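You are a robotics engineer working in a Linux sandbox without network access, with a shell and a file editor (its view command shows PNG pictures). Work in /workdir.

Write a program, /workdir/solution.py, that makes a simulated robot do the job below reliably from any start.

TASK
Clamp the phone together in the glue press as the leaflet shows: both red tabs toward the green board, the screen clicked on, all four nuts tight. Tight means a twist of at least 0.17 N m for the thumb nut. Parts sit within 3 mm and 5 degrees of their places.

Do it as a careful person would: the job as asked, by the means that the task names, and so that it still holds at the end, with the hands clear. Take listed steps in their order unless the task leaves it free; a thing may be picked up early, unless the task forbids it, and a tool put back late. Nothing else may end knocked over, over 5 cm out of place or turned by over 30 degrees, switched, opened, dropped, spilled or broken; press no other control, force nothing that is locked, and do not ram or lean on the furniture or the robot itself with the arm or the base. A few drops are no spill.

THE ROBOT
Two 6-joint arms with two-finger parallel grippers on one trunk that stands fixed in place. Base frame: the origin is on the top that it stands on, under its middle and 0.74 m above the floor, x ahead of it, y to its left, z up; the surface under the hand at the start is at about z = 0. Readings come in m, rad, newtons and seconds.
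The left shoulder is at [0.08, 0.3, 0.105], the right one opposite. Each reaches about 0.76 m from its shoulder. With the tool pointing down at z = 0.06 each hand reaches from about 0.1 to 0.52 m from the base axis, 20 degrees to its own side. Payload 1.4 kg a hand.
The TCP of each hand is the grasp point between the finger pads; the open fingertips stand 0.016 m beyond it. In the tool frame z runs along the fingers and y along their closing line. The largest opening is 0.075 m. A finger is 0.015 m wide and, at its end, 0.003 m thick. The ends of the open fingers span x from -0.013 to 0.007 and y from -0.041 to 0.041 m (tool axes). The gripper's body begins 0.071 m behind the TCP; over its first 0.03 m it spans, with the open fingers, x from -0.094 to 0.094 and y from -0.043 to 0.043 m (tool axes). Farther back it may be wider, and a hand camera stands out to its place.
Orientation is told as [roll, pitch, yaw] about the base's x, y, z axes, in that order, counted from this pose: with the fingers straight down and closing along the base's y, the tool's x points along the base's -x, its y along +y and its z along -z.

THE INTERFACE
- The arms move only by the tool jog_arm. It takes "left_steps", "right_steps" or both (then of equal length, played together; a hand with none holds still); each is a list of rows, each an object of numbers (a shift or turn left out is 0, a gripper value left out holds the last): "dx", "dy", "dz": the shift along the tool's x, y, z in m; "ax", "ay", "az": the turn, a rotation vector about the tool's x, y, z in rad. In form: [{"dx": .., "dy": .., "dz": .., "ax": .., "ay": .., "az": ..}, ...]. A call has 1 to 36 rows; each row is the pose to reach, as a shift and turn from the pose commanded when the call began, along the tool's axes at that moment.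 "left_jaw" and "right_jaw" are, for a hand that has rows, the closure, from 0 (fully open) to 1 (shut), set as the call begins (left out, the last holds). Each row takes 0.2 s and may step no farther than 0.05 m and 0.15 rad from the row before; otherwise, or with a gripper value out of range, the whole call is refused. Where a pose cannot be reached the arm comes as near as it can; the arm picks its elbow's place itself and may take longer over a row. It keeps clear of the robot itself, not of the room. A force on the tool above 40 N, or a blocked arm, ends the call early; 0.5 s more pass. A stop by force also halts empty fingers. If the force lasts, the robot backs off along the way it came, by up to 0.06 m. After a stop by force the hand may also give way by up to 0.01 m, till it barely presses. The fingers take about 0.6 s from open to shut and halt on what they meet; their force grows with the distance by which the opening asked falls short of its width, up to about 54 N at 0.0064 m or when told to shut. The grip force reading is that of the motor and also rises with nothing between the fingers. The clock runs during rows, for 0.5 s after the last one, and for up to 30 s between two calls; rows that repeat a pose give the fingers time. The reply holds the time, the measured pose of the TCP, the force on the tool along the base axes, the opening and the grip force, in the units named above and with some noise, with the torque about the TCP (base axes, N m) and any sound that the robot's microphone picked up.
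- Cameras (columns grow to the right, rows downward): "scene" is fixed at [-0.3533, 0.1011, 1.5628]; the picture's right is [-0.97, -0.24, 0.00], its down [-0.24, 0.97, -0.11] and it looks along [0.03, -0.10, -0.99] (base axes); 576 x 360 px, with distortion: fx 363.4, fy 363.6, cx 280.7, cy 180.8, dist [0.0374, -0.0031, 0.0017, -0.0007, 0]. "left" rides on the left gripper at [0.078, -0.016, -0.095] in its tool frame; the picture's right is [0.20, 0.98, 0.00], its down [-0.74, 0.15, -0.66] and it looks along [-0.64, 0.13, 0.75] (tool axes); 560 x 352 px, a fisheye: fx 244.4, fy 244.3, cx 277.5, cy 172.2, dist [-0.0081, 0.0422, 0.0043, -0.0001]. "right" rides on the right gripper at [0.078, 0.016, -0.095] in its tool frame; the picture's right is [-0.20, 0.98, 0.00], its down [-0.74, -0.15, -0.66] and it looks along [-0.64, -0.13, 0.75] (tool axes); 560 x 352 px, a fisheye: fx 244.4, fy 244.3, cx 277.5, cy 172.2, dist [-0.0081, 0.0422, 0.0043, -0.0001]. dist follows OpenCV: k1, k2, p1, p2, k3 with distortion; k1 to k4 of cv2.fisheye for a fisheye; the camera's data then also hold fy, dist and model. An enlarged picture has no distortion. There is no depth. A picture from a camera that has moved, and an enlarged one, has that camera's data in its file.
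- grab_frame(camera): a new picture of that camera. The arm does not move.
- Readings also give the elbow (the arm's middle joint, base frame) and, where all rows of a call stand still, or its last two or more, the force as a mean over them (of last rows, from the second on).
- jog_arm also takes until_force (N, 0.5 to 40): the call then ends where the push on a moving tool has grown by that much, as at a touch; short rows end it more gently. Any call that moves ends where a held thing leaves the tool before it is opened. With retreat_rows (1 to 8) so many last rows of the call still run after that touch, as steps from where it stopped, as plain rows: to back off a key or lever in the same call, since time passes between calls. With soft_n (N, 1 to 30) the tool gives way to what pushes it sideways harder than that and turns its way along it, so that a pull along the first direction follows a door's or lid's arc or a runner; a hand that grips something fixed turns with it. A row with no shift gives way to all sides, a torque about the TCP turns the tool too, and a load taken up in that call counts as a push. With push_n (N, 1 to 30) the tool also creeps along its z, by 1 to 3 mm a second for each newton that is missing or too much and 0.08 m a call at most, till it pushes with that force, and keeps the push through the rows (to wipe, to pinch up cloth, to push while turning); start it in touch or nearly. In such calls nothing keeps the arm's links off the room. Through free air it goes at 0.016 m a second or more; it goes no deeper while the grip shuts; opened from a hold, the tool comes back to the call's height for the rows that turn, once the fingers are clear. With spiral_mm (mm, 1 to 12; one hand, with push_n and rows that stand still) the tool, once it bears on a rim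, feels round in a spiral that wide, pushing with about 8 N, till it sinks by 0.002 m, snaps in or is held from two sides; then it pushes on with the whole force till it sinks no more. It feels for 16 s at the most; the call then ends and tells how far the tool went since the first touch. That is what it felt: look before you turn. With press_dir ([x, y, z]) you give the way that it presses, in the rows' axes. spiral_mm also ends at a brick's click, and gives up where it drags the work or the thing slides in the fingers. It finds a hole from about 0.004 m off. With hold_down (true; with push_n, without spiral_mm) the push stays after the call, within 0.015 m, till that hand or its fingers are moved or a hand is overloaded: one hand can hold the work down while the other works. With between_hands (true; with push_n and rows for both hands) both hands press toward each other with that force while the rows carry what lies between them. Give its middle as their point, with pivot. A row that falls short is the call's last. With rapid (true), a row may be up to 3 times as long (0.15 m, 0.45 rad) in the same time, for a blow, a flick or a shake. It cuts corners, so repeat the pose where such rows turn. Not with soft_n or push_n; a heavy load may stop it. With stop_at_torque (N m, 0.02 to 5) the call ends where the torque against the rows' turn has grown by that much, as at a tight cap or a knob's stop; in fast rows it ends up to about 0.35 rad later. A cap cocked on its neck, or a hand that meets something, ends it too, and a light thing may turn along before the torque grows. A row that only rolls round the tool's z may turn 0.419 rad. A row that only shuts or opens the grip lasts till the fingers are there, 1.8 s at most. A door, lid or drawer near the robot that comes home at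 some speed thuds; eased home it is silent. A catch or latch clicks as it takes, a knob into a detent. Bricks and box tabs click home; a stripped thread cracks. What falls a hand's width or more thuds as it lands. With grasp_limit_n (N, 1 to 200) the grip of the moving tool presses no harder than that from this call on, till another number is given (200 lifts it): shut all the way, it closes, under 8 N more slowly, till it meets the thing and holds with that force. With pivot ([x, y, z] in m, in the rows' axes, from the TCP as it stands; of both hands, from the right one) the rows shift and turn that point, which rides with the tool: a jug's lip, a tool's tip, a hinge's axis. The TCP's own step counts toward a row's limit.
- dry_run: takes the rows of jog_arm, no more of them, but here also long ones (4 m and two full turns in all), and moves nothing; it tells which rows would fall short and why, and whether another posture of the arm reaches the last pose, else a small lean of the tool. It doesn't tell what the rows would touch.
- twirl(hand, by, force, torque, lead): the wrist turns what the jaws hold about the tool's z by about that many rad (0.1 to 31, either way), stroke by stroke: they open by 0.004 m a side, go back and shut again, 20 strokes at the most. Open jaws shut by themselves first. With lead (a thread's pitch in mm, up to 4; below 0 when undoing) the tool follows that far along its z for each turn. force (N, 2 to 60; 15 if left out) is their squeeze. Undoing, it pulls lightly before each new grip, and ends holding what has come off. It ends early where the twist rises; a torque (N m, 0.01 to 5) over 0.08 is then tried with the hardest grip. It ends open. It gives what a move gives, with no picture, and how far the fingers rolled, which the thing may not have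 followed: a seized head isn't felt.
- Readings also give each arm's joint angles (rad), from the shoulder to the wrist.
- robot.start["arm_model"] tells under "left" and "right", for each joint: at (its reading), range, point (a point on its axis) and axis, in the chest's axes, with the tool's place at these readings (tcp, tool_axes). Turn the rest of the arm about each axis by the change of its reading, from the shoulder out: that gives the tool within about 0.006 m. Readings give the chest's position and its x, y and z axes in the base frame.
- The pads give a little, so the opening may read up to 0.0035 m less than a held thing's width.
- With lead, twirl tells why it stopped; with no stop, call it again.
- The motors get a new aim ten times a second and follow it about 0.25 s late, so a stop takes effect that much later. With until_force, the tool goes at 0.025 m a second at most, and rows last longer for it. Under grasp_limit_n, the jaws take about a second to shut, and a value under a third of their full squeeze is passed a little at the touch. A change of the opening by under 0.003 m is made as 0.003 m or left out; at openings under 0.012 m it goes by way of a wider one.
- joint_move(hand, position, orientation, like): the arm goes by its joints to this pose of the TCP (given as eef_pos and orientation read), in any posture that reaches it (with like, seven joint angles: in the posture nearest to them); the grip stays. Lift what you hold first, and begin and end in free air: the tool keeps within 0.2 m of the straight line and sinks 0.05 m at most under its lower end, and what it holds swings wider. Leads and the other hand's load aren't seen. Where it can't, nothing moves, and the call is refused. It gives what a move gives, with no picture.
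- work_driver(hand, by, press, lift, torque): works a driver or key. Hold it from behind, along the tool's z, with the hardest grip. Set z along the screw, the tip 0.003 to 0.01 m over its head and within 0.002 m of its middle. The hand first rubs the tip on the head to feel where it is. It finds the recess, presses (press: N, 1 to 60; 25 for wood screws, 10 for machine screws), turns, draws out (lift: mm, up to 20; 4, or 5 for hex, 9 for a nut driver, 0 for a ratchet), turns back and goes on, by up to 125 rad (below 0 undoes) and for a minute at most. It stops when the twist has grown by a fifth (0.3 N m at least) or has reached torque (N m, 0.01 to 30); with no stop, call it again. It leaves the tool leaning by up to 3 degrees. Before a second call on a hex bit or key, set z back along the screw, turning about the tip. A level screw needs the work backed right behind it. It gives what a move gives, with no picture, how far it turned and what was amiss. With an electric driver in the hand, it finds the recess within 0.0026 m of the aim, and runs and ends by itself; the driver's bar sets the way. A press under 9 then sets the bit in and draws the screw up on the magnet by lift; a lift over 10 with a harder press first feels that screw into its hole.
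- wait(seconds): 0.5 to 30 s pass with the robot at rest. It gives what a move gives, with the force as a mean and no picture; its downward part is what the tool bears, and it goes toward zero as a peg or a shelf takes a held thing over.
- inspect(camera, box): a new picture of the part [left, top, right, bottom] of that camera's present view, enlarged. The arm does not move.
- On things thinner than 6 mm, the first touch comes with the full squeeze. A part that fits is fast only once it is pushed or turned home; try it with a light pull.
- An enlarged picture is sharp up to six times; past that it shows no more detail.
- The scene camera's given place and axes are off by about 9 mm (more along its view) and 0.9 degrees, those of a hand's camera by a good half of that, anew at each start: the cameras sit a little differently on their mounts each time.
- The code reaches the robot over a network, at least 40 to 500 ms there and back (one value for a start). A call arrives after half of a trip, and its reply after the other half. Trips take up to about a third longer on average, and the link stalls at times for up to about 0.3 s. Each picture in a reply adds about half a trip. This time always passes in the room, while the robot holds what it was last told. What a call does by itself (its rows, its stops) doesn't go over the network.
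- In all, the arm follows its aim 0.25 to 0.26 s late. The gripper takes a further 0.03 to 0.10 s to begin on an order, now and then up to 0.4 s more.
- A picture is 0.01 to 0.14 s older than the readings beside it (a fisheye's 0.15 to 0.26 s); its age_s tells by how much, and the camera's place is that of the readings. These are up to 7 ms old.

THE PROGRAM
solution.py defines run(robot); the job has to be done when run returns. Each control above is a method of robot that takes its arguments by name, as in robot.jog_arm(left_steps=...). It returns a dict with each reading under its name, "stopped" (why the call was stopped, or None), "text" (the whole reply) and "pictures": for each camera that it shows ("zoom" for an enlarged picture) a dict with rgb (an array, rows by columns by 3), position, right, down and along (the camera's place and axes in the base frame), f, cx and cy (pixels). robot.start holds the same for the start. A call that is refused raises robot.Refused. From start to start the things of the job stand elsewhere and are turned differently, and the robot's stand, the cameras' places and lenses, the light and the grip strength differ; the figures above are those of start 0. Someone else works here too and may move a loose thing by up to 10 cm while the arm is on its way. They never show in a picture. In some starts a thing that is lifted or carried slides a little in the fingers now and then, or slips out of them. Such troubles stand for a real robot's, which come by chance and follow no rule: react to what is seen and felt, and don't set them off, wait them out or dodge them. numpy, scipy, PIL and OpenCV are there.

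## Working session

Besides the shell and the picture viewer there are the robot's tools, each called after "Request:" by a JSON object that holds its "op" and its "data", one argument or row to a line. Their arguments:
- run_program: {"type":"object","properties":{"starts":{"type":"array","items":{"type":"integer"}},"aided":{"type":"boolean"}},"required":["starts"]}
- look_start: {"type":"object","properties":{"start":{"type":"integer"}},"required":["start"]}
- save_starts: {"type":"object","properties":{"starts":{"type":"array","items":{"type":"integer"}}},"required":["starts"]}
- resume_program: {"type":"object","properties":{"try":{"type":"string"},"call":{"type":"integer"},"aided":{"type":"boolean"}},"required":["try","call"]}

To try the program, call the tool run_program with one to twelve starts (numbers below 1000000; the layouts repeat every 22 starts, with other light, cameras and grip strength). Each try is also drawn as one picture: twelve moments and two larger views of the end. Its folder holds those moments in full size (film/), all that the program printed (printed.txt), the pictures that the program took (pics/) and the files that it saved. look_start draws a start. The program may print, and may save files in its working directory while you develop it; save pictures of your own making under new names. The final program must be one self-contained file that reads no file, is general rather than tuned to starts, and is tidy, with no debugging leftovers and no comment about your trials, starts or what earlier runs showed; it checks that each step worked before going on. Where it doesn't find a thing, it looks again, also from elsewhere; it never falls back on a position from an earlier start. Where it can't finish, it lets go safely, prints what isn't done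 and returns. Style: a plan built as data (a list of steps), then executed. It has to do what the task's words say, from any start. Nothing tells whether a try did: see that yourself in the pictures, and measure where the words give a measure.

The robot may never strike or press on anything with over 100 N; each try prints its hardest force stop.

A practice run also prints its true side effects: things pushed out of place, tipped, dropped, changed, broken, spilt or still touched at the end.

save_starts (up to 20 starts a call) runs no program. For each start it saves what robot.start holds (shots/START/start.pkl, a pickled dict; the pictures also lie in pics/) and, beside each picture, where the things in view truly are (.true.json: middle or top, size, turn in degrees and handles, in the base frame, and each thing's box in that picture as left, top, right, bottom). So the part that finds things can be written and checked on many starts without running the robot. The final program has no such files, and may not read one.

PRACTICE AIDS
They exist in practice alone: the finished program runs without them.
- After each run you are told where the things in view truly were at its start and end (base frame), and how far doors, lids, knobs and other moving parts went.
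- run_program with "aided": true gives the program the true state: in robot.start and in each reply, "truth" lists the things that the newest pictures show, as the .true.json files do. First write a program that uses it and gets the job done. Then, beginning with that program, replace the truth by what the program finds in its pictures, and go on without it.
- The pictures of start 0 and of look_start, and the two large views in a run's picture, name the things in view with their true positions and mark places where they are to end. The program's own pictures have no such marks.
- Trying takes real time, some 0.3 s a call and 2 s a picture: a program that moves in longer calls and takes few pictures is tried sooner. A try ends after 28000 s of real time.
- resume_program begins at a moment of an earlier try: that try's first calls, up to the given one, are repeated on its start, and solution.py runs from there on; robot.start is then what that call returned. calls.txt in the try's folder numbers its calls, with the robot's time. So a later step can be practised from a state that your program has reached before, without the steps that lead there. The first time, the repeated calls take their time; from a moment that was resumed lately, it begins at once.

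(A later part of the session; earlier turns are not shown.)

```bash
cd /workdir; ls; ls dev; wc -l dev/p*.py; cat runs/028_start28/say.txt | tail -80
```

```text
dev
pics
runs
shots
solution.py
start0
tmp
base.py
build.sh
e1.py
e10.py
e11.py
e12.py
e13.py
e14.py
e15.py
e16.py
e17.py
e2.py
e3.py
e4.py
e5.py
e6.py
e7.py
e8.py
e9.py
ed.py
full.py
lab.py
p0_geom.py
p1_model.py
p2_parts.py
p3_vision.py
p4_arm.py
p5_bench.py
p6_grasp.py
p7_work.py
rec.py
wrap.py
   117 dev/p0_geom.py
   129 dev/p1_model.py
   143 dev/p2_parts.py
   429 dev/p3_vision.py
   312 dev/p4_arm.py
   460 dev/p5_bench.py
   209 dev/p6_grasp.py
   632 dev/p7_work.py
  2431 total
#498 jog_arm stopped in row 29 (right hand): the held thing left the tool 
[#498 t=1174 r=91]   STOP [-0.6, -1.6, 0.1] [-0.01, 0.08, -0.03] 0.0
Trouble: the lying nut is not in the fingers.
[#499 t=1175 r=91] TROUBLE
[#502 t=1178 r=96] things 
     lying nut      [ 208. -129.    2.   -1.   -5.  -27.] merit 12 NEW GONE []
[#502 t=1178 r=96] plan right lying nut direct cost 6.00 hold [ 9.85  0.   20.69  0.   38.    0.  ] open 0.0376
[#505 t=1191 r=106] things GONE ['lying nut']
[#507 t=1196 r=110] things 
     lying nut      [ 209. -124.   -3.    5.   -3.   78.] merit 29 NEW GONE []
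[#509 t=1206 r=122]   side 71 ('upturned nut', 76)
[#509 t=1206 r=122]   close 0.98 90 [  1.06   5.49   7.61  80.46 -21.05  -5.93] at [ 210.07 -118.84    4.45   56.03  -74.16   57.06] f 931
Trouble: the lying nut lies a little off.
[#509 t=1206 r=122] TROUBLE
[#514 t=1214 r=128] things 
     thumb nut      [ 13. -87.  -3.  -1.  -2.  -0.] merit 31 NEW GONE []
[#515 t=1214 r=129] plan right lying nut direct cost 9.54 hold [ 9.85  0.   20.69  0.   38.    0.  ] open 0.0376
[#518 t=1219 r=133] things GONE []
[#519 t=1219 r=134] plan right lying nut direct cost 9.54 hold [ 9.85  0.   20.69  0.   38.    0.  ] open 0.0376
[#521 t=1222 r=136] things GONE []
#523 jog_arm right hand out of reach, approached as far as the arm can: row 1 (row 1: the arm would meet the robot's body; short by 0.013 m and 0.017 rad) 
[#523 t=1225 r=138]   STOP [-0.3, 1.2, -0.5] [-0.02, -0.01, 0.02] 0.0407
#526 jog_arm right hand out of reach, approached as far as the arm can: row 1 (row 1: the arm would meet the robot's body; short by 0.013 m and 0.017 rad) 
[#526 t=1228 r=141]   STOP [0.8, 0.7, 0.1] [-0.02, -0.01, 0.02] 0.0367
Trouble: the right arm did not get through.
[#528 t=1230 r=142] TROUBLE
[#532 t=1234 r=145] things GONE []
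[#533 t=1234 r=146] plan right lying nut direct cost 11.04 hold [ 9.85  0.   20.69  0.   38.    0.  ] open 0.0376
[#535 t=1237 r=148] things GONE []
[#536 t=1237 r=149] plan right lying nut direct cost 11.04 hold [ 9.85  0.   20.69  0.   38.    0.  ] open 0.0376
[#538 t=1239 r=151] things GONE []
#540 jog_arm right hand out of reach, approached as far as the arm can: row 1 (row 1: the arm would meet the robot's body; short by 0.014 m and 0.017 rad) 
[#540 t=1242 r=153]   STOP [0.7, -0.3, -0.2] [0.0, -0.02, 0.0] 0.0461
#543 jog_arm right hand out of reach, approached as far as the arm can: row 1 (row 1: the arm would meet the robot's body; short by 0.013 m and 0.017 rad) 
[#543 t=1245 r=155]   STOP [0.0, 0.4, 0.6] [0.02, -0.06, -0.02] 0.0382
Trouble: the right arm did not get through.
[#545 t=1247 r=156] TROUBLE
[#549 t=1250 r=160] things GONE []
[#550 t=1250 r=161] plan right lying nut direct cost 12.54 hold [ 9.85  0.   20.69  0.   38.    0.  ] open 0.0376
[#552 t=1253 r=164] things GONE []
[#553 t=1253 r=164] plan right lying nut direct cost 12.54 hold [ 9.85  0.   20.69  0.   38.    0.  ] open 0.0376
[#556 t=1257 r=167] things GONE []
#558 jog_arm right hand out of reach, approached as far as the arm can: row 1 (row 1: the arm would meet the robot's body; short by 0.015 m and 0.017 rad) 
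[#558 t=1259 r=169]   STOP [-0.5, -0.1, -1.0] [-0.01, 0.0, 0.02] 0.0551
#560 REFUSED it found no way there; nothing moved
#561 jog_arm right hand out of reach, approached as far as the arm can: row 2 (row 2: the arm would meet the robot's body; short by 0.014 m and 0.017 rad) 
[#561 t=1262 r=171]   STOP [0.1, 0.0, -0.3] [-0.02, 0.01, -0.02] 0.0371
#562 REFUSED it found no way there; nothing moved
#563 REFUSED it found no way there; nothing moved
Trouble: the right arm did not get through.
[#563 t=1262 r=172] TROUBLE
#564 REFUSED it found no way there; nothing moved
#566 jog_arm right hand out of reach, approached as far as the arm can: row 1 (row 1: the arm would meet the robot's body; short by 0.005 m and 0.0 rad) 
[#566 t=1265 r=173]   STOP [-0.3, 0.2, 0.0] [0.05, -0.01, -0.02] 0.0432
#567 REFUSED it found no way there; nothing moved
[#569 t=1266 r=176] things GONE []
[#570 t=1266 r=176] plan right lying nut direct cost 14.04 hold [ 9.85  0.   20.69  0.   38.    0.  ] open 0.0376
[#573 t=1270 r=179] things GONE []
[#574 t=1270 r=180] plan right lying nut direct cost 14.04 hold [ 9.85  0.   20.69  0.   38.    0.  ] open 0.0376
[#577 t=1274 r=183] things GONE []
#579 jog_arm right hand out of reach, approached as far as the arm can: row 1 (row 1: the arm would meet the robot's body; short by 0.013 m and 0.017 rad) 
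[#579 t=1277 r=185]   STOP [-0.9, -0.3, -0.5] [-0.01, 0.0, -0.03] 0.045
#582 jog_arm right hand out of reach, approached as far as the arm can: row 2 (row 2: the arm would meet the robot's body; short by 0.013 m and 0.017 rad) 
[#582 t=1281 r=188]   STOP [-0.3, -0.5, -1.9] [0.02, 0.01, 0.03] 0.0371
Trouble: the right arm did not get through.
[#584 t=1283 r=189] TROUBLE
[#589 t=1288 r=193] things GONE []
[#590 t=1288 r=194] plan right lying nut direct cost 15.54 hold [ 9.85  0.   20.69  0.   38.    0.  ] open 0.0376
[#592 t=1291 r=196] things GONE []
[#593 t=1291 r=197] plan right lying nut direct cost 15.54 hold [ 9.85  0.   20.69  0.   38.    0.  ] open 0.0376
[#595 t=1293 r=199] things GONE []
#597 jog_arm right hand out of reach, approached as far as the arm can: row 1 (row 1: the arm would meet the robot's body; short by 0.014 m and 0.017 rad) 
[#597 t=1296 r=201]   STOP [0.7, 0.1, -0.9] [0.0, -0.04, 0.0] 0.0457
#600 jog_arm right hand out of reach, approached as far as the arm can: row 1 (row 1: the arm would meet the robot's body; short by 0.013 m and 0.017 rad) 
[#600 t=1299 r=203]   STOP [0.9, 0.7, 0.3] [0.01, -0.03, 0.0] 0.0374
Trouble: the right arm did not get through.
[#602 t=1301 r=204] TROUBLE
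[#606 t=1305 r=207] things GONE []
Trouble-free marker: fetch 0 False in 224 s #607 cpu 43
[#606 t=1305 r=208] end
```

```bash
cd /workdir; cat dev/p0_geom.py dev/p4_arm.py dev/p5_bench.py
```

```text
"""Assemble the phone in the glue press, step by step as the leaflet shows.

Every part has a small solid model whose edges are fitted to the pictures. The press is the
reference: each picture of it also refines a model of the errors in that arm's readings.
Poses are 4 x 4 matrices in the robot's base frame; lengths are in m unless they are marked mm.
"""
import contextlib
import functools
import itertools
import random
import re

import cv2
import numpy as np
from scipy.spatial import ConvexHull, cKDTree
from scipy.spatial.transform import Rotation

MM = 0.001
HANDS = ("left", "right")
DOWN = np.diag([-1.0, 1.0, -1.0])
# Weighs a step's turn like the shift that it causes a little way off.
LEVER = np.array([1, 1, 1, 0.05, 0.05, 0.05])


class Trouble(Exception):
    """Something did not work as planned."""


# ---------------------------------------------------------------- poses

def rotation(vector):
    return cv2.Rodrigues(np.asarray(vector, float))[0]


def rotation_vector(matrix):
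    return cv2.Rodrigues(np.ascontiguousarray(matrix[:3, :3]))[0].ravel()


def nearest_rotation(matrix):
    left, _, right = np.linalg.svd(matrix)
    return left @ right


def frame(position=(0, 0, 0), axes=None):
    pose = np.eye(4)
    pose[:3, 3] = position
    if axes is not None:
        pose[:3, :3] = axes
    return pose


def flat(x=0.0, y=0.0, z=0.0, yaw=0.0):
    return frame((x, y, z), rotation((0, 0, yaw)))


def inverse(pose):
    return frame(-pose[:3, :3].T @ pose[:3, 3], pose[:3, :3].T)


def carry(pose, points):
    return np.asarray(points) @ pose[:3, :3].T + pose[:3, 3]


def nudged(pose, step):
    """The pose shifted, and turned about its own origin, along the outer axes."""
    return frame(pose[:3, 3] + step[:3], rotation(step[3:]) @ pose[:3, :3])


def gap(pose, origin):
    """The step that nudges origin onto pose."""
    return np.r_[pose[:3, 3] - origin[:3, 3], rotation_vector(pose[:3, :3] @ origin[:3, :3].T)]


def moving_with(point, pose):
    """The matrix that turns a nudge of the pose into the nudge of a point that rides on it."""
    return np.block([[np.eye(3), np.cross(point - pose[:3, 3], np.eye(3))], [np.zeros((3, 3)), np.eye(3)]])


def raised(pose, height):
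    return flat(z=height) @ pose


def yaw_of(pose):
    return np.arctan2(pose[1, 0], pose[0, 0])


def spun(pose, point, angle):
    """The pose turned about the upright through the point."""
    return flat(*point, angle) @ frame(-point) @ pose


def levelled(pose):
    return flat(*pose[:3, 3], yaw_of(pose))


def wrapped(angle, turn=2 * np.pi):
    return (angle + turn / 2) % turn - turn / 2


def tilt_of(pose):
    return np.arccos(np.clip(abs(pose[2, 2]), 0, 1))


def norm(vector):
    return np.linalg.norm(vector, axis=-1)


def off_line(points, start, end):
    """How far the points are from the line that runs from start to end."""
    share = np.clip((points - start) @ (end - start) / norm(end - start) ** 2, 0, 1)
    return norm(points - start - share[:, None] * (end - start))


def unit(vector):
    return vector / np.maximum(norm(vector), 1e-12)[..., None]


# ---------------------------------------------------------------- one arm

JOINTS = [0, 1, 3, 4, 5, 6]
FRICTION = np.array([0.002, 0.0045, 0.003, 0.007, 0.01, 0.008])
SHAKE = np.array([0.008, 0.012, 0.012, 0.026, 0.03, 0.03])
# Joint offsets, joint gains, the arm's base and the camera's mount.
ERROR_SPREAD = np.r_[[0.03] * 6, [0.01] * 6, 0.03, 0.03, 0.001, 0.002, 0.002, 0.015, 0.006, 0.006, 0.009, [0.012] * 3]
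SIGHTING_NOISE = np.diag(np.square([0.0005] * 3 + [0.003] * 3))
WIDEST, TOUCH, STIFFNESS = 0.075, 14.0, 2000.0
ROW_KEYS = ("dx", "dy", "dz", "ax", "ay", "az")


class Arm:
    """An arm's kinematics, the errors of its readings, and its plain moves.

    Joint angles are always readings. chain gives the pose that is read with them; camera and tool
    give the true poses, as far as the errors are known.
    """

    def __init__(self, robot, hand, sounds):
        start, model = robot.start, robot.start["arm_model"][hand]
        chest = np.array(start["chest position"])
        self.robot, self.hand, self.side = robot, hand, 1 if hand == "left" else -1
        self.points, self.axes = np.array(model["point"])[JOINTS] + chest, unit(np.array(model["axis"])[JOINTS])
        self.home = np.array(model["at"])[JOINTS]
        self.lowest, self.highest = (np.array(model["range"])[JOINTS] + [0.04, -0.04]).T
        self.lowest[2] = 0.6
        self.tcp = frame(model["tcp"] + chest, nearest_rotation(np.array(model["tool_axes"]).T))
        self.sounds, self.drag = sounds, [0.06]
        self.read(start)
        self.command = self.chain(self.joints)[0]
        self.mount = inverse(self.command) @ camera_pose(start["pictures"][hand])
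        self.fingers = inverse(self.mount)
        self.balance = colour_balance(start["pictures"][hand])
        self.sightings, self.first_views = [], []
        self.berth, self.parked = self.rest(0.5), False
        self.load, self.grip, self.first_grip = None, None, None
        self.spread = ERROR_SPREAD.copy()
        self.set_errors(np.zeros(len(ERROR_SPREAD)))

    # Kinematics

    def skeleton(self, joints):
        """The pose that is read at these joint angles, and the places and axes of the joints."""
        turned, shift, points, axes = np.eye(3), np.zeros(3), np.zeros((6, 3)), np.zeros((6, 3))
        for k, change in enumerate(joints - self.home):
            points[k], axes[k] = turned @ self.points[k] + shift, turned @ self.axes[k]
            turned = turned @ rotation(self.axes[k] * change)
            shift = points[k] - turned @ self.points[k]
        return frame(shift, turned) @ self.tcp, points, axes

    def chain(self, joints):
        """The pose that is read at these joint angles, and its slope by each of them."""
        pose, points, axes = self.skeleton(joints)
        (a, b, c), (x, y, z) = axes.T, (pose[:3, 3] - points).T
        return pose, np.array([b * z - c * y, c * x - a * z, a * y - b * x, a, b, c])

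    def set_errors(self, errors):
        self.errors = errors
        self.base, self.true_mount = nudged(np.eye(4), errors[12:18]), self.mount @ nudged(np.eye(4), errors[18:])

    def flange(self, joints):
        pose, slopes = self.chain(joints + self.errors[:6] + self.errors[6:12] * (joints - self.home))
        return self.base @ pose, slopes

    def camera(self, joints=None):
        return self.flange(self.joints if joints is None else joints)[0] @ self.true_mount

    def tool(self, joints=None):
        return self.camera(joints) @ self.fingers

    def rest(self, swing):
        """The joint angles of the arm drawn in, and swung outward by that angle."""
        return np.array([swing * self.side * self.axes[0, 2], 0.1, 1.85, 1.45, np.pi / 2, 0])

    def idle(self):
        """The joint angles at which it stands while the other arm works."""
        return self.joints if self.parked else self.berth

    def spare(self, joints):
        """How far the joints are from the ends of their ranges."""
        return np.minimum(joints - self.lowest, self.highest - joints).min()

    def azimuth(self, point):
        return np.arctan2(*(point - self.points[0])[1::-1])

    def nearest(self, goal, seed=None):
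        """The joint angles that bring the tool as near to the pose as their ranges allow."""
        if seed is None:
            azimuth = self.azimuth(goal[:3, 3] - 0.044 * goal[:3, 0])
            roll = wrapped(yaw_of(goal[:3, :3] @ DOWN) - azimuth)
            seed = np.array([azimuth * self.axes[0, 2], 0.5, 1.4, 1.2, np.pi / 2, roll * self.axes[5, 2]])
        joints, to_tool = np.clip(seed, self.lowest, self.highest), self.true_mount @ self.fingers
        for _ in range(16):
            flange, slopes = self.flange(joints)
            miss, slopes = gap(goal, flange @ to_tool) * LEVER, slopes * LEVER[:, None]
            for _ in range(3):
                step = np.linalg.solve(slopes.T @ slopes + 1e-6 * np.eye(6), slopes.T @ miss)
                held = (joints <= self.lowest) & (step < -1e-9) | (joints >= self.highest) & (step > 1e-9)
                if not held.any():
                    break
                slopes[:, held] = 0
            joints = np.clip(joints + step / max(1, np.abs(step).max() / 0.4), self.lowest, self.highest)
            if np.abs(step).max() < 2e-4:
                break
        return joints

    def solve(self, goal, seed=None):
        """The joint angles for a true pose of the tool, or None where it is out of reach."""
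        joints = self.nearest(goal, seed)
        return joints if norm(gap(goal, self.tool(joints)) * LEVER) < 0.15 * MM else None

    def learn(self, seen, information, press):
        """Refines the errors from a fit of the press, made with the camera where it is believed to be."""
        weight = np.linalg.inv(4 * np.linalg.inv(information + np.eye(6)) + SIGHTING_NOISE)
        self.sightings.append((self.joints, inverse(self.camera()) @ seen, weight))
        self.relearn(press)

    def relearn(self, press):
        for _ in range(3):
            normal, pull = np.diag(self.spread ** -2.0), -self.errors / self.spread ** 2
            for joints, relative, weight in self.sightings:
                flange, slopes = self.flange(joints)
                camera = flange @ self.true_mount
                seen = camera @ relative
                slopes = moving_with(seen[:3, 3], flange) @ slopes
                slopes = np.hstack([slopes, slopes * (joints - self.home), moving_with(seen[:3, 3], self.base),
                                    moving_with(seen[:3, 3], camera) @ np.kron(np.eye(2), camera[:3, :3])])
                miss = gap(press, seen)
                weight = weight / max(1, miss @ weight @ miss / 20)
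                normal, pull = normal + slopes.T @ weight @ slopes, pull + slopes.T @ weight @ miss
            self.set_errors(self.errors + np.linalg.solve(normal, pull))

    # Readings and pictures

    def read(self, reply):
        """Takes the joint angles from a reply, sharpened by its finer reading of the pose."""
        self.reply, self.opening = reply, reply[self.hand + "_gripper_width"]
        self.listen(reply)
        joints = np.array(reply[self.hand + "_joint angles"])[JOINTS]
        axes = Rotation.from_euler("xyz", reply[self.hand + "_orientation"]).as_matrix() @ DOWN
        pose, slopes = self.chain(joints)
        trust = np.array([8, 8, 8, 0.7, 0.7, 0.7])
        miss, slopes = gap(frame(reply[self.hand + "_eef_pos"], axes), pose) * trust, slopes * trust[:, None]
        self.joints = joints + np.linalg.solve(slopes.T @ slopes + np.eye(6), slopes.T @ miss)

    def listen(self, reply):
        self.sounds += re.findall("snap|pop|crack", str(reply.get("heard")))
        return reply

    def twist(self):
        """The torque against a clockwise turn of the upright hand, with the wrist's own drag in it."""
        return self.reply[self.hand + "_ft_torque"][2]

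    def holds(self):
        return -5 * MM < self.opening - self.load.kind.span(self.grip) < 4 * MM

    def look(self, points=None):
        """A picture from this hand: all that it sees, or enlarged around the points."""
        riders = [(hand_model(round(self.opening / MM)), self.fingers)]
        if points is None:
            picture = self.listen(self.robot.grab_frame(camera=self.hand))["pictures"][self.hand]
            return View(picture, self.camera(), self.balance, riders)
        whole = View(self.robot.start["pictures"][self.hand], self.camera())
        local = carry(inverse(whole.pose), points)
        plane = np.clip(local[:, :2] / np.maximum(local[:, 2:], 1e-3), -1.0, 1.0)
        middle, half = (plane.max(0) + plane.min(0)) / 2, max(0.3, np.ptp(plane, axis=0).max() / 2 * 1.06)
        low, high = whole.pixels(middle + np.array([[-half, 0], [half, 0]]))
        row = np.clip((low[1] + high[1]) / 2, 8, whole.size[1] - 8)
        box = np.clip([low[0], row - 8, high[0], row + 8], 0, np.tile(whole.size, 2))
        reply = self.listen(self.robot.inspect(camera=self.hand, box=[int(round(edge)) for edge in box]))
        return View(reply["pictures"]["zoom"], self.camera(), self.balance, riders)

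    def find_fingers(self, views):
        """Fits the open fingertips, which stand still in the pictures while the background changes."""
        tips = hand_model(round(self.opening / MM), tips_only=True)
        bright = np.percentile([view.image for view in views], 85, axis=0)
        camera = frame(self.true_mount[:3, 3], self.mount[:3, :3])
        still = View({**self.robot.start["pictures"][self.hand], "rgb": bright}, camera)
        spread = [8 * MM] * 3 + [0.006] * 3
        fits = [fit_pose([still], tips, frame(np.multiply(shift, 8 * MM)), spread, (), (12, 8, 5, 3, 2), np.eye(4))
                for shift in itertools.product((0, 1, -1), repeat=3)]
        best = max(fits, key=lambda fit: fit.count)
        if best.support < 0.6:
            raise Trouble(f"the {self.hand} camera does not show its fingers")
        self.fingers = inverse(camera) @ best.pose
        sharp = self.look(carry(self.tool(), tips.corners))
        sharp.pose, sharp.riders = camera, ()
        self.fingers = inverse(camera) @ fit_pose([still, sharp], tips, best.pose, spread, (), (5, 3, 2), np.eye(4)).pose
        self.mount = frame(inverse(self.fingers)[:3, 3], self.mount[:3, :3])
        self.spread[18:21], self.errors[18:21] = MM, 0

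    def body(self, joints=None):
        """The hand and what it holds, as (model, pose) pairs."""
        tool = self.tool(joints)
        held = [(self.load.kind.model, tool @ self.grip)] if self.load else []
        return [(hand_model(round(self.opening / MM)), tool)] + held

    # Moves

    def steps(self, poses):
        """The rows that command these poses, as a call's argument."""
        steps = [gap(inverse(self.command) @ pose, np.eye(4)).round(7) for pose in poses]
        return {self.hand + "_steps": [dict(zip(ROW_KEYS, map(float, step))) for step in steps]}

    def would_follow(self, path):
        """Whether the robot, which keeps clear of itself, says that it would follow these joint angles."""
        with contextlib.suppress(self.robot.Refused):
            return "fall short" not in self.robot.dry_run(**self.steps([self.chain(joints)[0] for joints in path]))["text"]
        return True

    def jog(self, poses, **options):
        """Commands each of these poses for a row. Returns whether no stop ended that."""
        self.read(self.robot.jog_arm(**self.steps(poses), **options))
        self.command, stopped = poses[-1], self.reply["stopped"]
        if stopped or "out of reach" in self.reply["text"]:
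            say('  STOP', self.reply[self.hand + '_contact_force'], self.reply[self.hand + '_ft_torque'], self.opening)
            self.relax()
        return not stopped

    def play(self, path, **options):
        """Commands each of these joint angles for a row. Returns whether no stop ended that."""
< truncated lines 340-619 >
...e space behind it."""
        picture = self.robot.start["pictures"]["scene"]
        camera, balance = camera_pose(picture), colour_balance(picture)
        whole = View(picture, camera, balance)
        fits = detect(whole, PRESS, (), 0)
        for y in (0.0, 0.2, -0.2):
            if not fits:
                pixels = whole.project(np.array([[x, y + side, 0] for x in (0.05, 0.5) for side in (0.2, -0.2)]))
                box = np.clip(np.r_[pixels.min(0), pixels.max(0)], 0, np.tile(whole.size, 2))
                picture = self.robot.inspect(camera="scene", box=[int(edge) for edge in box])["pictures"]["zoom"]
                fits = detect(View(picture, camera, balance), PRESS, (), 0)
        if not fits:
            raise Trouble("the press is not to be seen")
        pose, yaw = fits[0].pose, yaw_of(fits[0].pose)
        self.press = Thing(PRESS, flat(*pose[:2, 3], 0, yaw if np.sin(yaw) < 0 else yaw + np.pi))
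        self.leaflet = Thing(LEAFLET, self.press.pose @ flat(y=0.34))

    def sight_press(self, arm, views):
        """Fits the press in a hand's pictures from one place, and learns from it. Returns its pose as they show it."""
        spread, scene = [2 * MM] * 3 + [0.012] * 3, self.scene(self.press)
        fit = max((fit_pose(views, PRESS.model, self.press.pose, spread, scene, (reach, reach // 2, 5, 3, 2))
                   for reach in (8, 22)), key=lambda fit: fit.weight)
        say('  press', round(fit.support, 2), fit.count, mm(gap(fit.pose, self.press.pose)), 'f', round(views[0].f))
        if fit.support < 0.6 or fit.count < 60:
            return None
        relative = inverse(views[0].pose) @ fit.pose
        arm.learn(fit.pose, fit.information, self.press.pose)
        for view in views:
            view.pose = arm.camera()
        return arm.camera() @ relative

    def spot_press(self, view):
        """Fits the press in a picture from a hand whose place is only roughly known. None if it doesn't show."""
        fits = []
        for shift in sorted(itertools.product(0.025 * np.arange(-2, 3), repeat=2), key=norm):
            fits.append(fit_pose([view], PRESS.model, flat(*shift) @ self.press.pose, [0.02] * 3 + [0.06] * 3, (),
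                                 (30, 20, 14, 9, 5, 3, 2)))
            if fits[-1].support > 0.8 and fits[-1].count > 200:
                break
        best = max(fits, key=lambda fit: fit.count * fit.support)
        return best if best.support > 0.72 and best.count > 200 else None

    def calibrate(self, arm):
        """Looks at the press from several sides, to learn the arm's errors and where its fingers are."""
        views, visited = [], []
        for _ in range(10):
            choices = list(self.viewpoints(arm, self.press.pose[:3, 3], (0.22, 0.28)))
            if not choices:
                raise Trouble(f"the {arm.hand} camera has no room over the press")
            if not visited:
                goal = min(choices, key=lambda joints: norm(joints - arm.joints))
            else:
                goal = max(choices, key=lambda joints: norm((np.array(visited) - joints) * [1, 2, 2, 2, 2, 0.6]).min()
                           - 0.1 * np.abs(joints - arm.joints).max())
            self.travel(arm, goal)
            visited.append(goal)
            view = arm.look()
            views.append((arm.joints, view))
            fit = self.spot_press(view)
            if fit:
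                say('  press', round(fit.support, 2), fit.count, mm(gap(fit.pose, self.press.pose)))
                arm.learn(fit.pose, fit.information, self.press.pose)
            if min(len(arm.sightings), len(views)) >= 7:
                break
        else:
            raise Trouble(f"the {arm.hand} camera does not find the press")
        arm.find_fingers([view for _, view in views])
        arm.first_views = views
        self.find_leaflet()
        say(arm.hand, 'errors', arm.errors.round(3), 'fingers', mm(gap(arm.true_mount @ arm.fingers, np.eye(4))), 'res', np.std([mm(gap(self.press.pose, arm.camera(q) @ r)) for q, r, w in arm.sightings], 0).round(2))

    def first_views(self):
        """The pictures that the arms have learned from, placed by all that they have learned."""
        for arm in self.arms:
            arm.relearn(self.press.pose)
            for joints, view in arm.first_views:
                view.pose, view.riders = arm.camera(joints), [(hand_model(round(WIDEST / MM)), arm.fingers)]
        return [view for arm in self.arms for _, view in arm.first_views]

    def anchor(self):
        """Moves the press and the leaflet so that, on the whole, the shoulders and the hands are where they are read."""
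        shoulders = [(carry(arm.base, arm.points[0]), arm.points[0]) for arm in self.arms]
        hands = [(arm.tool(joints)[:3, 3], arm.chain(joints)[0][:3, 3]) for arm in self.arms for joints, _ in arm.first_views]
        seen, read = np.array(shoulders * 4 + hands)[..., :2].swapaxes(0, 1)
        turn = nearest_rotation((read - read.mean(0)).T @ (seen - seen.mean(0)))
        for thing in (self.press, self.leaflet):
            thing.pose = flat(*read.mean(0), 0, yaw_of(turn)) @ flat(*-seen.mean(0)) @ thing.pose
        say('anchor', mm(gap(self.press.pose, np.eye(4))))

    def find_leaflet(self):
        views, spread = self.first_views(), [0.04, 0.04, 0.002, 0.003, 0.003, 0.06]
        fits = [fit_pose(views, LEAFLET.model, self.leaflet.pose @ flat(x, y), spread, (), (24, 14, 8, 4, 2))
                for x in (-0.08, -0.04, 0, 0.04, 0.08) for y in (-0.05, -0.025, 0, 0.025)]
        best = max(fits, key=lambda fit: fit.count)
        say('leaflet', best.count, round(best.support, 2), mm(gap(inverse(self.press.pose) @ best.pose, np.eye(4))))
        if best.support > 0.45:
            self.leaflet.pose = best.pose

    # Finding the parts

    def notice(self, *views):
        """Brings the loose things, and the map of bare table, up to date with these whole pictures."""
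        loose = self.loose()
        settled = [thing for thing in self.things if thing not in loose]
        buried = [thing for thing in settled if thing.lies_under(settled)]
        claims, sure = [], list(settled)
        for thing in loose:
            plain = [view for view in views if plainly_shows(view, thing.kind, thing.pose, self.scene(thing))]
            fits = filter(None, [refit(view, thing.kind, thing.pose, self.scene(thing), 4 * MM, 0.05) for view in plain])
            best = max(fits, key=lambda fit: fit.merit, default=None)
            if best and (best.merit > 0.5 * thing.merit or not alike(thing.kind, best.pose, thing.pose, 0.008, 0.15)):
                thing.pose, thing.merit = best.pose, best.merit
            if best or not plain:
                claims.append(thing)
            if best and best.support > 0.85 and best.merit > 25:
                thing.trusted = True
                sure.append(thing)
        for view in views:
            for kind in self.sought:
                if lacks(sure, kind):
                    explained = functools.partial(self.explained, without(buried, sure), kind)
                    claims += [Thing(kind, fit.pose, fit.merit) for fit in detect(view, kind, self.scene(*loose), skip=explained)]
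        self.things = settled
        for claim in sorted(claims, key=lambda thing: -thing.merit * (1.3 if thing in loose else 1)):
            if (lacks(self.things, claim.kind) and (claim in loose or claim.merit > 8)
                    and not any(map(claim.rivals, without(buried, self.things)))):
                self.things.append(claim)
        for thing in loose:
            if thing not in self.things:
                self.miss(thing)
        for thing in self.loose():
            if thing not in loose:
                self.missing = without(akin(self.missing, thing.kind)[:1], self.missing)
        for view in views:
            self.map_table(view)
        say('things', *('\n     %-14s %s merit %.0f%s' % (t.kind.name, mm(gap(t.pose, np.eye(4))).round(), t.merit, '' if t in loose else ' NEW') for t in self.loose() if t not in loose), 'GONE', [t.kind.name for t in loose if t not in self.things])

    def sharpen(self, view, thing, fit):
        """Refines a close fit of the thing by its print, if that is known."""
        if fit and thing.kind in self.prints:
            self.prints[thing.kind].sharpen(view, fit, self.scene(thing))
        return fit

    def learn_print(self, view, thing, fit):
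        """Learns the battery's print from a close fit of it, unless it is known about as well."""
        if thing.kind is BATTERY:
            new = Print(view, BATTERY.model, fit, self.scene(thing))
            old = self.prints.setdefault(BATTERY, new)
            if (new.sound, new.merit) > (old.sound, 1.5 * old.merit):
                self.prints[BATTERY] = new

    def check_side(self, view, nut, fit):
        """Makes sure, by a close picture and the nut's fit in it, that the nut lies on the side that it was thought to."""
        sides = fit_other_sides(view, nut.kind, (fit or nut).pose, self.scene(nut))
        kind, best = max(sides, key=lambda side: side[1].weight * side[1].support, default=(None, None))
        say('  side', fit and round(fit.weight * fit.support), best and (kind.name, round(best.weight * best.support)))
        if best and best.weight * best.support > (1.1 * fit.weight * fit.support + 2 if fit else 35):
            nut.kind, nut.pose, nut.trusted = kind, best.pose, True
            raise Trouble("a nut lies on another side than it seemed")

    def knows_well(self, kind):
        return kind not in self.prints or self.prints[kind].sound

    def miss(self, thing):
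        """Notes that a thing is no longer where it was. A nut may then have fallen on its side."""
        self.things = without([thing], self.things)
        if thing.trusted:
            self.missing.append(thing)
            if thing.kind.upright is NUT:
                self.sought = [*STOCK, LYING_NUT]
            self.watched[norm(self.cells - thing.pose[:3, 3]) < 0.2] = False

    def explained(self, sure, kind, point):
        """Whether the kind's colour at this point belongs to the leaflet's print or to one of the sure things."""
        x, y, _ = carry(inverse(self.leaflet.pose), point)
        return (y > LEAFLET.model.low[1] + 0.005 and (abs(x) < 0.25 or y > 0.05)
                or any(thing.kind.colour == kind.colour and thing.covers(point, 0.012) for thing in sure))

    def map_table(self, view):
        pixels = view.project(self.cells)
        index = np.flatnonzero(view.shows(pixels) & (unit(view.pose[:3, 3] - self.cells)[:, 2] > 0.6))
        for part in np.array_split(index, len(index) // 20000 + 1) if len(index) else ():
            bare = sample(view.shade("table"), pixels[None, part])[0] > 0.5
            self.bare[part[bare]] = self.watched[part[bare]] = True

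    def search(self, origin, found, looks):
        """Looks over the table until found() is true: at the least watched places, and near the origin, first."""
        spots = [np.array([x, y, 0]) for x in (0.03, 0.17, 0.31, 0.45) for y in np.linspace(-0.45, 0.45, 7)]
        spots = [origin * [1, 1, 0]] + [spot for spot in spots if TRUNK.distance(spot[None] + 0.01)[0] > 0.02]
        near = [norm(self.cells - spot) < 0.1 for spot in spots]
        for _ in range(looks):
            if found():
                return
            lack = np.array([1 - self.watched[cells].sum() / max(cells.sum(), 1) for cells in near])
            if lack.max() < 0.1:
                self.watched[:] = False
            best = np.argmax(lack - 0.8 * norm(spots - spots[0]) - (lack < 0.1))
            self.watched |= near[best]
            self.look_at(spots[best])

    def find(self, kind):
        """Looks for what has gone missing, and for a loose thing of this kind if none is known."""
        for thing in list(self.missing):
            self.search(thing.pose[:3, 3], lambda: thing not in self.missing, 4)
        self.missing = []
        self.search(self.press.pose[:3, 3], lambda: akin(self.loose(), kind), 14)
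        if not akin(self.loose(), kind):
            raise Trouble(f"no {kind.name} is to be seen")

    def look_at(self, point):
        """Takes a whole picture of the table around the point, from as straight above as may be."""
        for arm in sorted(self.arms, key=lambda arm: norm(point - arm.points[0]) + 0.1 * arm.parked):
            choices = list(self.viewpoints(arm, point))
            if choices:
                self.travel(arm, min(choices, key=lambda joints: norm(arm.camera(joints)[:2, 3] - point[:2])
                                     + 0.03 * norm(joints - arm.joints) + 0.04 * random.random()), **arm.jaw(WIDEST))
                return self.notice(arm.look())


def without(some, things):
    return [thing for thing in things if thing not in some]


def akin(things, kind):
    """Those of the things that are of this kind, on whichever side they lie."""
    return [thing for thing in things if thing.kind.upright is kind.upright]


def lacks(things, kind):
    return len(akin(things, kind)) < STOCK[kind.upright]


def bones(arm, joints):
    """The places of the arm's joints, and the middles of the balls around its wrist and hand."""
    tool, points, _ = arm.skeleton(joints)
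    return points, np.vstack([points[3:], carry(tool, HAND_BALLS[:, :3])])


def detours(arm, first, last):
    """Corners of ways between these joint angles: direct, drawn in or reaching out, with the hand turned early or late."""
    def outward(joints):
        return np.r_[arm.tool(joints)[:2, 3] - arm.points[0, :2], 0]

    def moved(joints, radius):
        return arm.nearest(frame(unit(outward(joints)) * radius - outward(joints)) @ arm.tool(joints), joints)

    yield first, last
    farthest = max(norm(outward(first)), norm(outward(last)))
    swings = []
    for radius in (0.32, 0.24, 0.19, farthest + 0.03, farthest + 0.07):
        swings.append((moved(first, radius), moved(last, radius)))
        yield first, *swings[-1], last
    for start, end in [(first, last), *swings]:
        yield first, start, np.r_[start[:5], end[5]], end, last
        yield first, start, np.r_[end[:5], start[5]], end, last


def between(arm, start, end, stride=0.04):
    """Joint angles on the direct way from start to end, a row apart; without the start."""
    step = gap(arm.tool(end), arm.tool(start))
    turn = max(np.abs(end - start).max(), norm(step[3:]))
    count = int(max(norm(step[:3]) / stride, abs(end - start)[0] / 0.11, turn / 0.13)) + 1
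    return [start + (end - start) * (k + 1) / count for k in range(count)]


def straight(arm, start, end):
    """Joint angles that keep the tool on the straight line from start to end; without the start."""
    if start is end:
        return []
    origin, step, path = arm.tool(start), gap(arm.tool(end), arm.tool(start)), between(arm, start, end, 0.02)
    return [arm.nearest(nudged(origin, step * (k + 1) / len(path)), joints) for k, joints in enumerate(path)]
```

```bash
cd /workdir; sed -n 220,320p dev/p4_arm.py; sed -n 1,190p dev/p5_bench.py
```

```text
    def play(self, path, **options):
        """Commands each of these joint angles for a row. Returns whether no stop ended that."""
        poses = [self.chain(joints)[0] for joints in path]
        rows = []
        for before, pose in zip([self.command] + poses, poses):
            step = gap(pose, before)
            count = int(max(norm(step[:3]) / 0.047, norm(step[3:]) / 0.145) / (3 if "rapid" in options else 1)) + 1
            rows += [nudged(before, step * (k + 1) / count) for k in range(count)]
        for first in range(0, len(rows), 36):
            free = self.jog(rows[first:first + 36], **options)
            if self.load and not self.holds():
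                raise Trouble(f"the {self.load.kind.name} is not in the fingers")
            if not free:
                return False
        return True

    def relax(self):
        """Commands the pose in which the arm stands. That ends any push, and makes the command known again."""
        self.command = self.chain(self.joints)[0]
        with contextlib.suppress(self.robot.Refused):
            self.read(self.robot.joint_move(hand=self.hand, position=self.reply[self.hand + "_eef_pos"],
                                            orientation=self.reply[self.hand + "_orientation"],
                                            like=self.reply[self.hand + "_joint angles"]))

    def push(self, force):
        """Presses straight down with that force for a while."""
        down = self.tool()[:3, :3].T @ (0, 0, -1)
        self.jog([self.command] * 14, push_n=force, press_dir=down.tolist())
        say('  push', force, self.reply[self.hand + '_contact_force'])
        self.relax()

    def jaw(self, opening, **options):
        return {self.hand + "_jaw": float(np.clip(1 - opening / WIDEST, 0, 1)), **options}

    def lead(self, goal, start=None):
        """The command that brings each joint from start to the goal in spite of its friction."""
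        return goal + FRICTION * np.clip((goal - (self.joints if start is None else start)) / 0.002, -1, 1)

    def trace(self, path, rest=3, **options):
        """Goes from the first of these joint angles through the others, and rests some rows at the last."""
        commands = [self.lead(b, a) for a, b in zip(path, path[1:])]
        return self.play(commands + commands[-1:] * rest, **options)

    def feel_round(self, goal, radius=3.5 * MM):
        """Circles about joint angles that lie a little deeper than the hand can go, so that its load finds its guides."""
        shares = np.linspace(0.2, 1, 31)
        shifts = [flat(yaw=8 * np.pi * share)[:3, 0] * share * radius for share in shares]
        self.trace([self.joints, goal, *(self.nearest(frame(shift) @ self.tool(goal), goal) for shift in shifts), goal])

    def glide(self, goal, stride=3 * MM, **options):
        """Goes slowly and straight to these joint angles. Returns the tool's remaining gap to them."""
        count = int(norm(gap(self.tool(goal), self.tool()) * LEVER) / stride) + 1
        end = self.lead(goal)
        self.play([end + (self.joints - goal) * (count - k - 1) / count for k in range(count)] + [end] * 2, **options)
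        return gap(self.tool(goal), self.tool())

    def reach(self, goal, stride=3 * MM, tolerance=2 * MM):
        """Glides until it touches something. The joints' friction can feel like that, so it goes on while it gains."""
        miss = gap(self.tool(goal), self.tool())
        for _ in range(3):
            before, miss = norm(miss[:3]), self.glide(goal, stride, until_force=TOUCH)
            if norm(miss[:3]) < tolerance or norm(miss[:3]) > before - MM:
                break
        return miss

    def get_down(self, tool, kind):
        """Lowers the open fingers beside a thing of that kind, to this pose of the tool."""
        miss = self.reach(self.nearest(tool, self.joints), 4 * MM)
        say('  down', mm(miss), self.reply[self.hand + '_contact_force'])
        if miss[2] < -3 * MM or norm(miss[:2]) > 5 * MM:
            raise Trouble(f"the fingers did not get down beside the {kind.name}")

    def rise(self, height):
        self.glide(self.nearest(raised(self.tool(), height), self.joints), 5 * MM)

    def shift_jaws(self, opening, **options):
        """Opens or shuts the fingers while the arm holds its command."""
        self.jog([self.command] * 2, **self.jaw(opening, **options))

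    def settle(self, goal, shake=SHAKE, tolerance=0.6 * MM, tries=3):
        """Comes to rest at these joint angles, with a dying shake that frees the joints' friction."""
        swings = [goal + shake * size * (-1) ** k for k, size in enumerate(np.linspace(1, 0.28, 6))]
        for _ in range(tries):
            if not self.play([joints for joints in swings for _ in range(2)] + [goal] * 3):
                raise Trouble("the hand met something")
            miss = gap(self.chain(goal)[0], self.chain(self.joints)[0])
            size = norm(miss * LEVER)
            self.command = nudged(self.command, -miss * 0.3)
            if size < tolerance:
                return


# ---------------------------------------------------------------- the bench: what lies where

CRUISE, CELL = 0.082, 0.003
TRUNK = Model([prism(circle(84, -30, sides=12), 0, 600, "black"), prism(circle(110, -30, sides=12), 0, 30, "black"),
               *(prism(circle(90, 60, y, sides=12), 0, 130, "black") for y in (300, -300)),
               *(prism(rectangle(72, 200, 60, y), 0, 20, "black") for y in (300, -300))], 8.0)
MAST = np.array([[-0.03, 0, 0], [-0.03, 0, 0.6]])
# Balls around the gripper's body, its camera and its fingers, that the robot keeps off itself.
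HAND_BALLS = np.array([[-44, -30, -80, 60], [-44, 30, -80, 60], [78, 0, -95, 26], [0, -25, 0, 30], [0, 25, 0, 30]]) * MM
BALL_RADII = np.r_[[0.075] * 3, HAND_BALLS[:, 3]]
WALL = Model([prism(rectangle(3000, 200, y=200), 0, 900, "grey", "none")])


class Thing:
    """A part and its pose, with the merit of the picture that gave it. Once in its place, it is done."""

    def __init__(self, kind, pose, merit=0.0):
        self.kind, self.pose, self.merit, self.done = kind, pose, merit, False
        self.trusted = False

    def clearance(self, model, pose):
        return clearance(model, pose, self.kind.model, self.pose)

    def covers(self, point, margin):
        """Whether the point lies over or under its patch of colour."""
        point, patch = carry(inverse(self.pose), point)[:2], self.kind.patch[:, :2]
        return np.all((point > patch.min(0) - margin) & (point < patch.max(0) + margin))

    def lies_under(self, others):
        """Whether one of the others that are done hides its patch of colour."""
        above = [(other.kind.model, other.pose) for other in others if other.done and other.kind is not self.kind]
        return np.isfinite(first_hits(frame(carry(self.pose, self.kind.spot)), np.zeros((1, 2)), above)[0][0])

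    def rivals(self, other):
        """Whether the two claim the same patch of colour, or the same room."""
        for first, second in ((self, other), (other, self)):
            if first.kind.colour == second.kind.colour and first.covers(carry(second.pose, second.kind.spot), 0.006):
                return True
        return self.kind is other.kind and self.clearance(other.kind.model, other.pose) < -3 * MM


class Bench:
    """Both arms, and what is known about the things on the table."""

    def __init__(self, robot):
        self.robot, self.sounds = robot, []
        self.arms = [Arm(robot, hand, self.sounds) for hand in HANDS]
        self.press, self.leaflet, self.ready = None, None, False
        self.things, self.missing, self.prints, self.sought = [], [], {}, list(STOCK)
        self.cells = table_grid(CELL)
        self.cell_index = cKDTree(self.cells[:, :2])
        self.bare, self.watched = np.zeros(len(self.cells), bool), np.zeros(len(self.cells), bool)

    def scene(self, *left_out):
        """All that is known to be on the table or in a hand, as (model, pose) pairs."""
        for arm in self.arms:
            if arm.load:
                arm.load.pose = arm.tool() @ arm.grip
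        return [(thing.kind.model, thing.pose) for thing in (self.press, self.leaflet, *self.things)
                if thing not in left_out]

    def loose(self, kind=None):
        held = [arm.load for arm in self.arms]
        return [thing for thing in self.things if not thing.done and thing not in held and kind in (None, thing.kind)]

    # Getting about

    def room(self, arm, joints):
        return min(self.outer_room(arm, joints), self.inner_room(arm, joints))

    def outer_room(self, arm, joints):
        """How far the hand and its load surely keep from the tall things."""
        other, doubt = self.other(arm), 0 if self.ready else 0.015 if arm.sightings else 0.045
        tall = [(TRUNK, np.eye(4), 0), (hand_model(round(WIDEST / MM)), other.tool(other.idle()), 0),
                (LEAFLET.model, self.leaflet.pose, doubt), (WALL, self.leaflet.pose, doubt)]
        return min(clearance(*part, model, pose) - less for part in arm.body(joints) for model, pose, less in tall)

    def inner_room(self, arm, joints):
        """About how far the arm is from where the robot would halt it, to keep it off itself."""
        other = self.other(arm)
        (points, balls), (other_points, other_balls) = bones(arm, joints), bones(other, other.idle())
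        gaps = [off_line(balls, *MAST) - 0.043, (norm(balls[:, None] - other_balls) - BALL_RADII).min(1) + 0.025]
        for foot, shoulder, elbow in (points[:3], other_points[:3]):
            gaps += [off_line(balls, foot * [1, 1, 0], foot) - 0.058, off_line(balls, shoulder, elbow) - 0.05]
        return min(np.min(gaps - BALL_RADII), off_line(np.linspace(points[2], points[3], 8), *MAST).min() - 0.075)

    def other(self, arm):
        return self.arms[arm is self.arms[0]]

    def aloft(self, arm, joints, height=CRUISE):
        """The joint angles that lift the hand straight up until all of it is at that height."""
        for _ in range(3):
            lack = height - min(carry(pose, model.corners)[:, 2].min() for model, pose in arm.body(joints))
            if lack < MM:
                break
            joints = arm.nearest(raised(arm.tool(joints), lack), joints)
        return joints

    def route(self, arm, goal):
        """Joint angles that lead up, across and down to the goal."""
        if norm(gap(arm.tool(goal), arm.tool()) * [1, 1, 0, 0.05, 0.05, 0.05]) < 0.008:
            return between(arm, arm.joints, goal, 0.02)
        first, last = self.aloft(arm, arm.joints), self.aloft(arm, goal)
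        return straight(arm, arm.joints, first) + self.crossing(arm, first, last) + straight(arm, last, goal)

    def crossing(self, arm, first, last):
        """The first way between these joint angles that keeps clear of the tall things, or else the roomiest."""
        wanted = np.clip(min(self.room(arm, first), self.room(arm, last)) - 2 * MM, 0.005 if self.ready else 0.02, 0.02)
        best = np.inf, None
        for corners in detours(arm, first, last):
            path = [self.aloft(arm, joints) for a, b in zip(corners, corners[1:]) for joints in between(arm, a, b)]
            lack = sum(max(0, wanted - self.room(arm, joints)) ** 2 for joints in path)
            if lack < 0.8 * best[0]:
                best = lack, path
            if not lack:
                break
        return best[1]

    def travel(self, arm, goal, **options):
        """Takes the hand to these joint angles, with the other arm out of the way."""
        self.park(self.other(arm))
        self.drive(arm, goal, **options)

    def drive(self, arm, goal, **options):
        arm.parked = False
        if options and self.aloft(arm, arm.joints) is not arm.joints:
            self.drive(arm, self.aloft(arm, arm.joints, CRUISE + 4 * MM))
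        for tolerance in (0.012, 0.018):
            if not arm.trace([arm.joints] + self.route(arm, goal), **options):
                arm.rise(0.02)
                break
            if norm(gap(arm.tool(goal), arm.tool()) * LEVER) < tolerance:
                return
            arm.relax()
        raise Trouble(f"the {arm.hand} arm did not get through")

    def allows(self, arm, tool):
        """Whether the robot would let the arm come to this pose of the tool, and to those right around it."""
        goal = arm.nearest(tool)
        if self.inner_room(arm, goal) > 0.025:
            return True
        self.park(self.other(arm))
        path = self.route(arm, goal)
        around = [arm.nearest(flat(1.5 * MM * x, 1.5 * MM * y) @ tool, goal) for x, y in SIGNS]
        return (min(self.outer_room(arm, joints) for joints in path) > min(3 * MM, self.outer_room(arm, arm.joints) - MM)
                and arm.would_follow(path[::-(len(path) // 30 + 1)][::-1] + around))

    def find_berths(self):
        """Finds how far each arm, drawn in, has room to swing outward."""
        for arm in self.arms:
            poses = [arm.rest(swing) for swing in np.linspace(-0.4, 1, 8)]
            free = list(itertools.takewhile(lambda joints: self.room(arm, joints) > 0.025, poses))
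            arm.berth = (free or poses[:1])[-1]

    def park(self, arm):
        if not arm.parked:
            self.drive(arm, arm.berth, **arm.jaw(WIDEST))
            arm.parked = True

    def viewpoints(self, arm, point, distances=(0.24,)):
        """Joint angles from which the hand's camera sees the point, clear of the fingers."""
        camera = inverse(arm.fingers)
        sight = camera[:3, :3] @ [0, -np.sin(0.3), np.cos(0.3)]
        for distance, turn, lean, roll in itertools.product(distances, (0, 0.7, -0.7, 1.4, -1.4), (0.1, 0.35, 0.6),
                                                            (0, 0.3, -0.3)):
            axes = (rotation((0, 0, arm.azimuth(point))) @ rotation((roll, -lean, 0)) @ rotation((0, 0, turn)) @ DOWN)
            pose = frame(point - axes @ (camera[:3, 3] + distance * sight), axes)
            joints = arm.solve(pose) if (axes @ sight)[2] < -0.6 else None
            if joints is not None and self.aloft(arm, joints) is joints and self.room(arm, joints) > 0.03:
                yield joints

    # Getting to know the press and the arms

    def survey(self):
        """Finds the press, learns both arms' errors from it, and notes the parts that showed meanwhile."""
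        if self.press is None:
            self.find_press()
        for arm in sorted(self.arms, key=lambda arm: arm.side * self.press.pose[1, 3]):
            if not arm.first_views:
                self.find_berths()
                self.calibrate(arm)
        self.anchor()
        self.notice(*self.first_views())
        self.find_berths()
        for arm in self.arms:
            arm.first_views = []
        self.ready = True

    def find_press(self):
        """Finds the press in the scene camera. Till the leaflet is measured, the hands shun the space behind it."""
```

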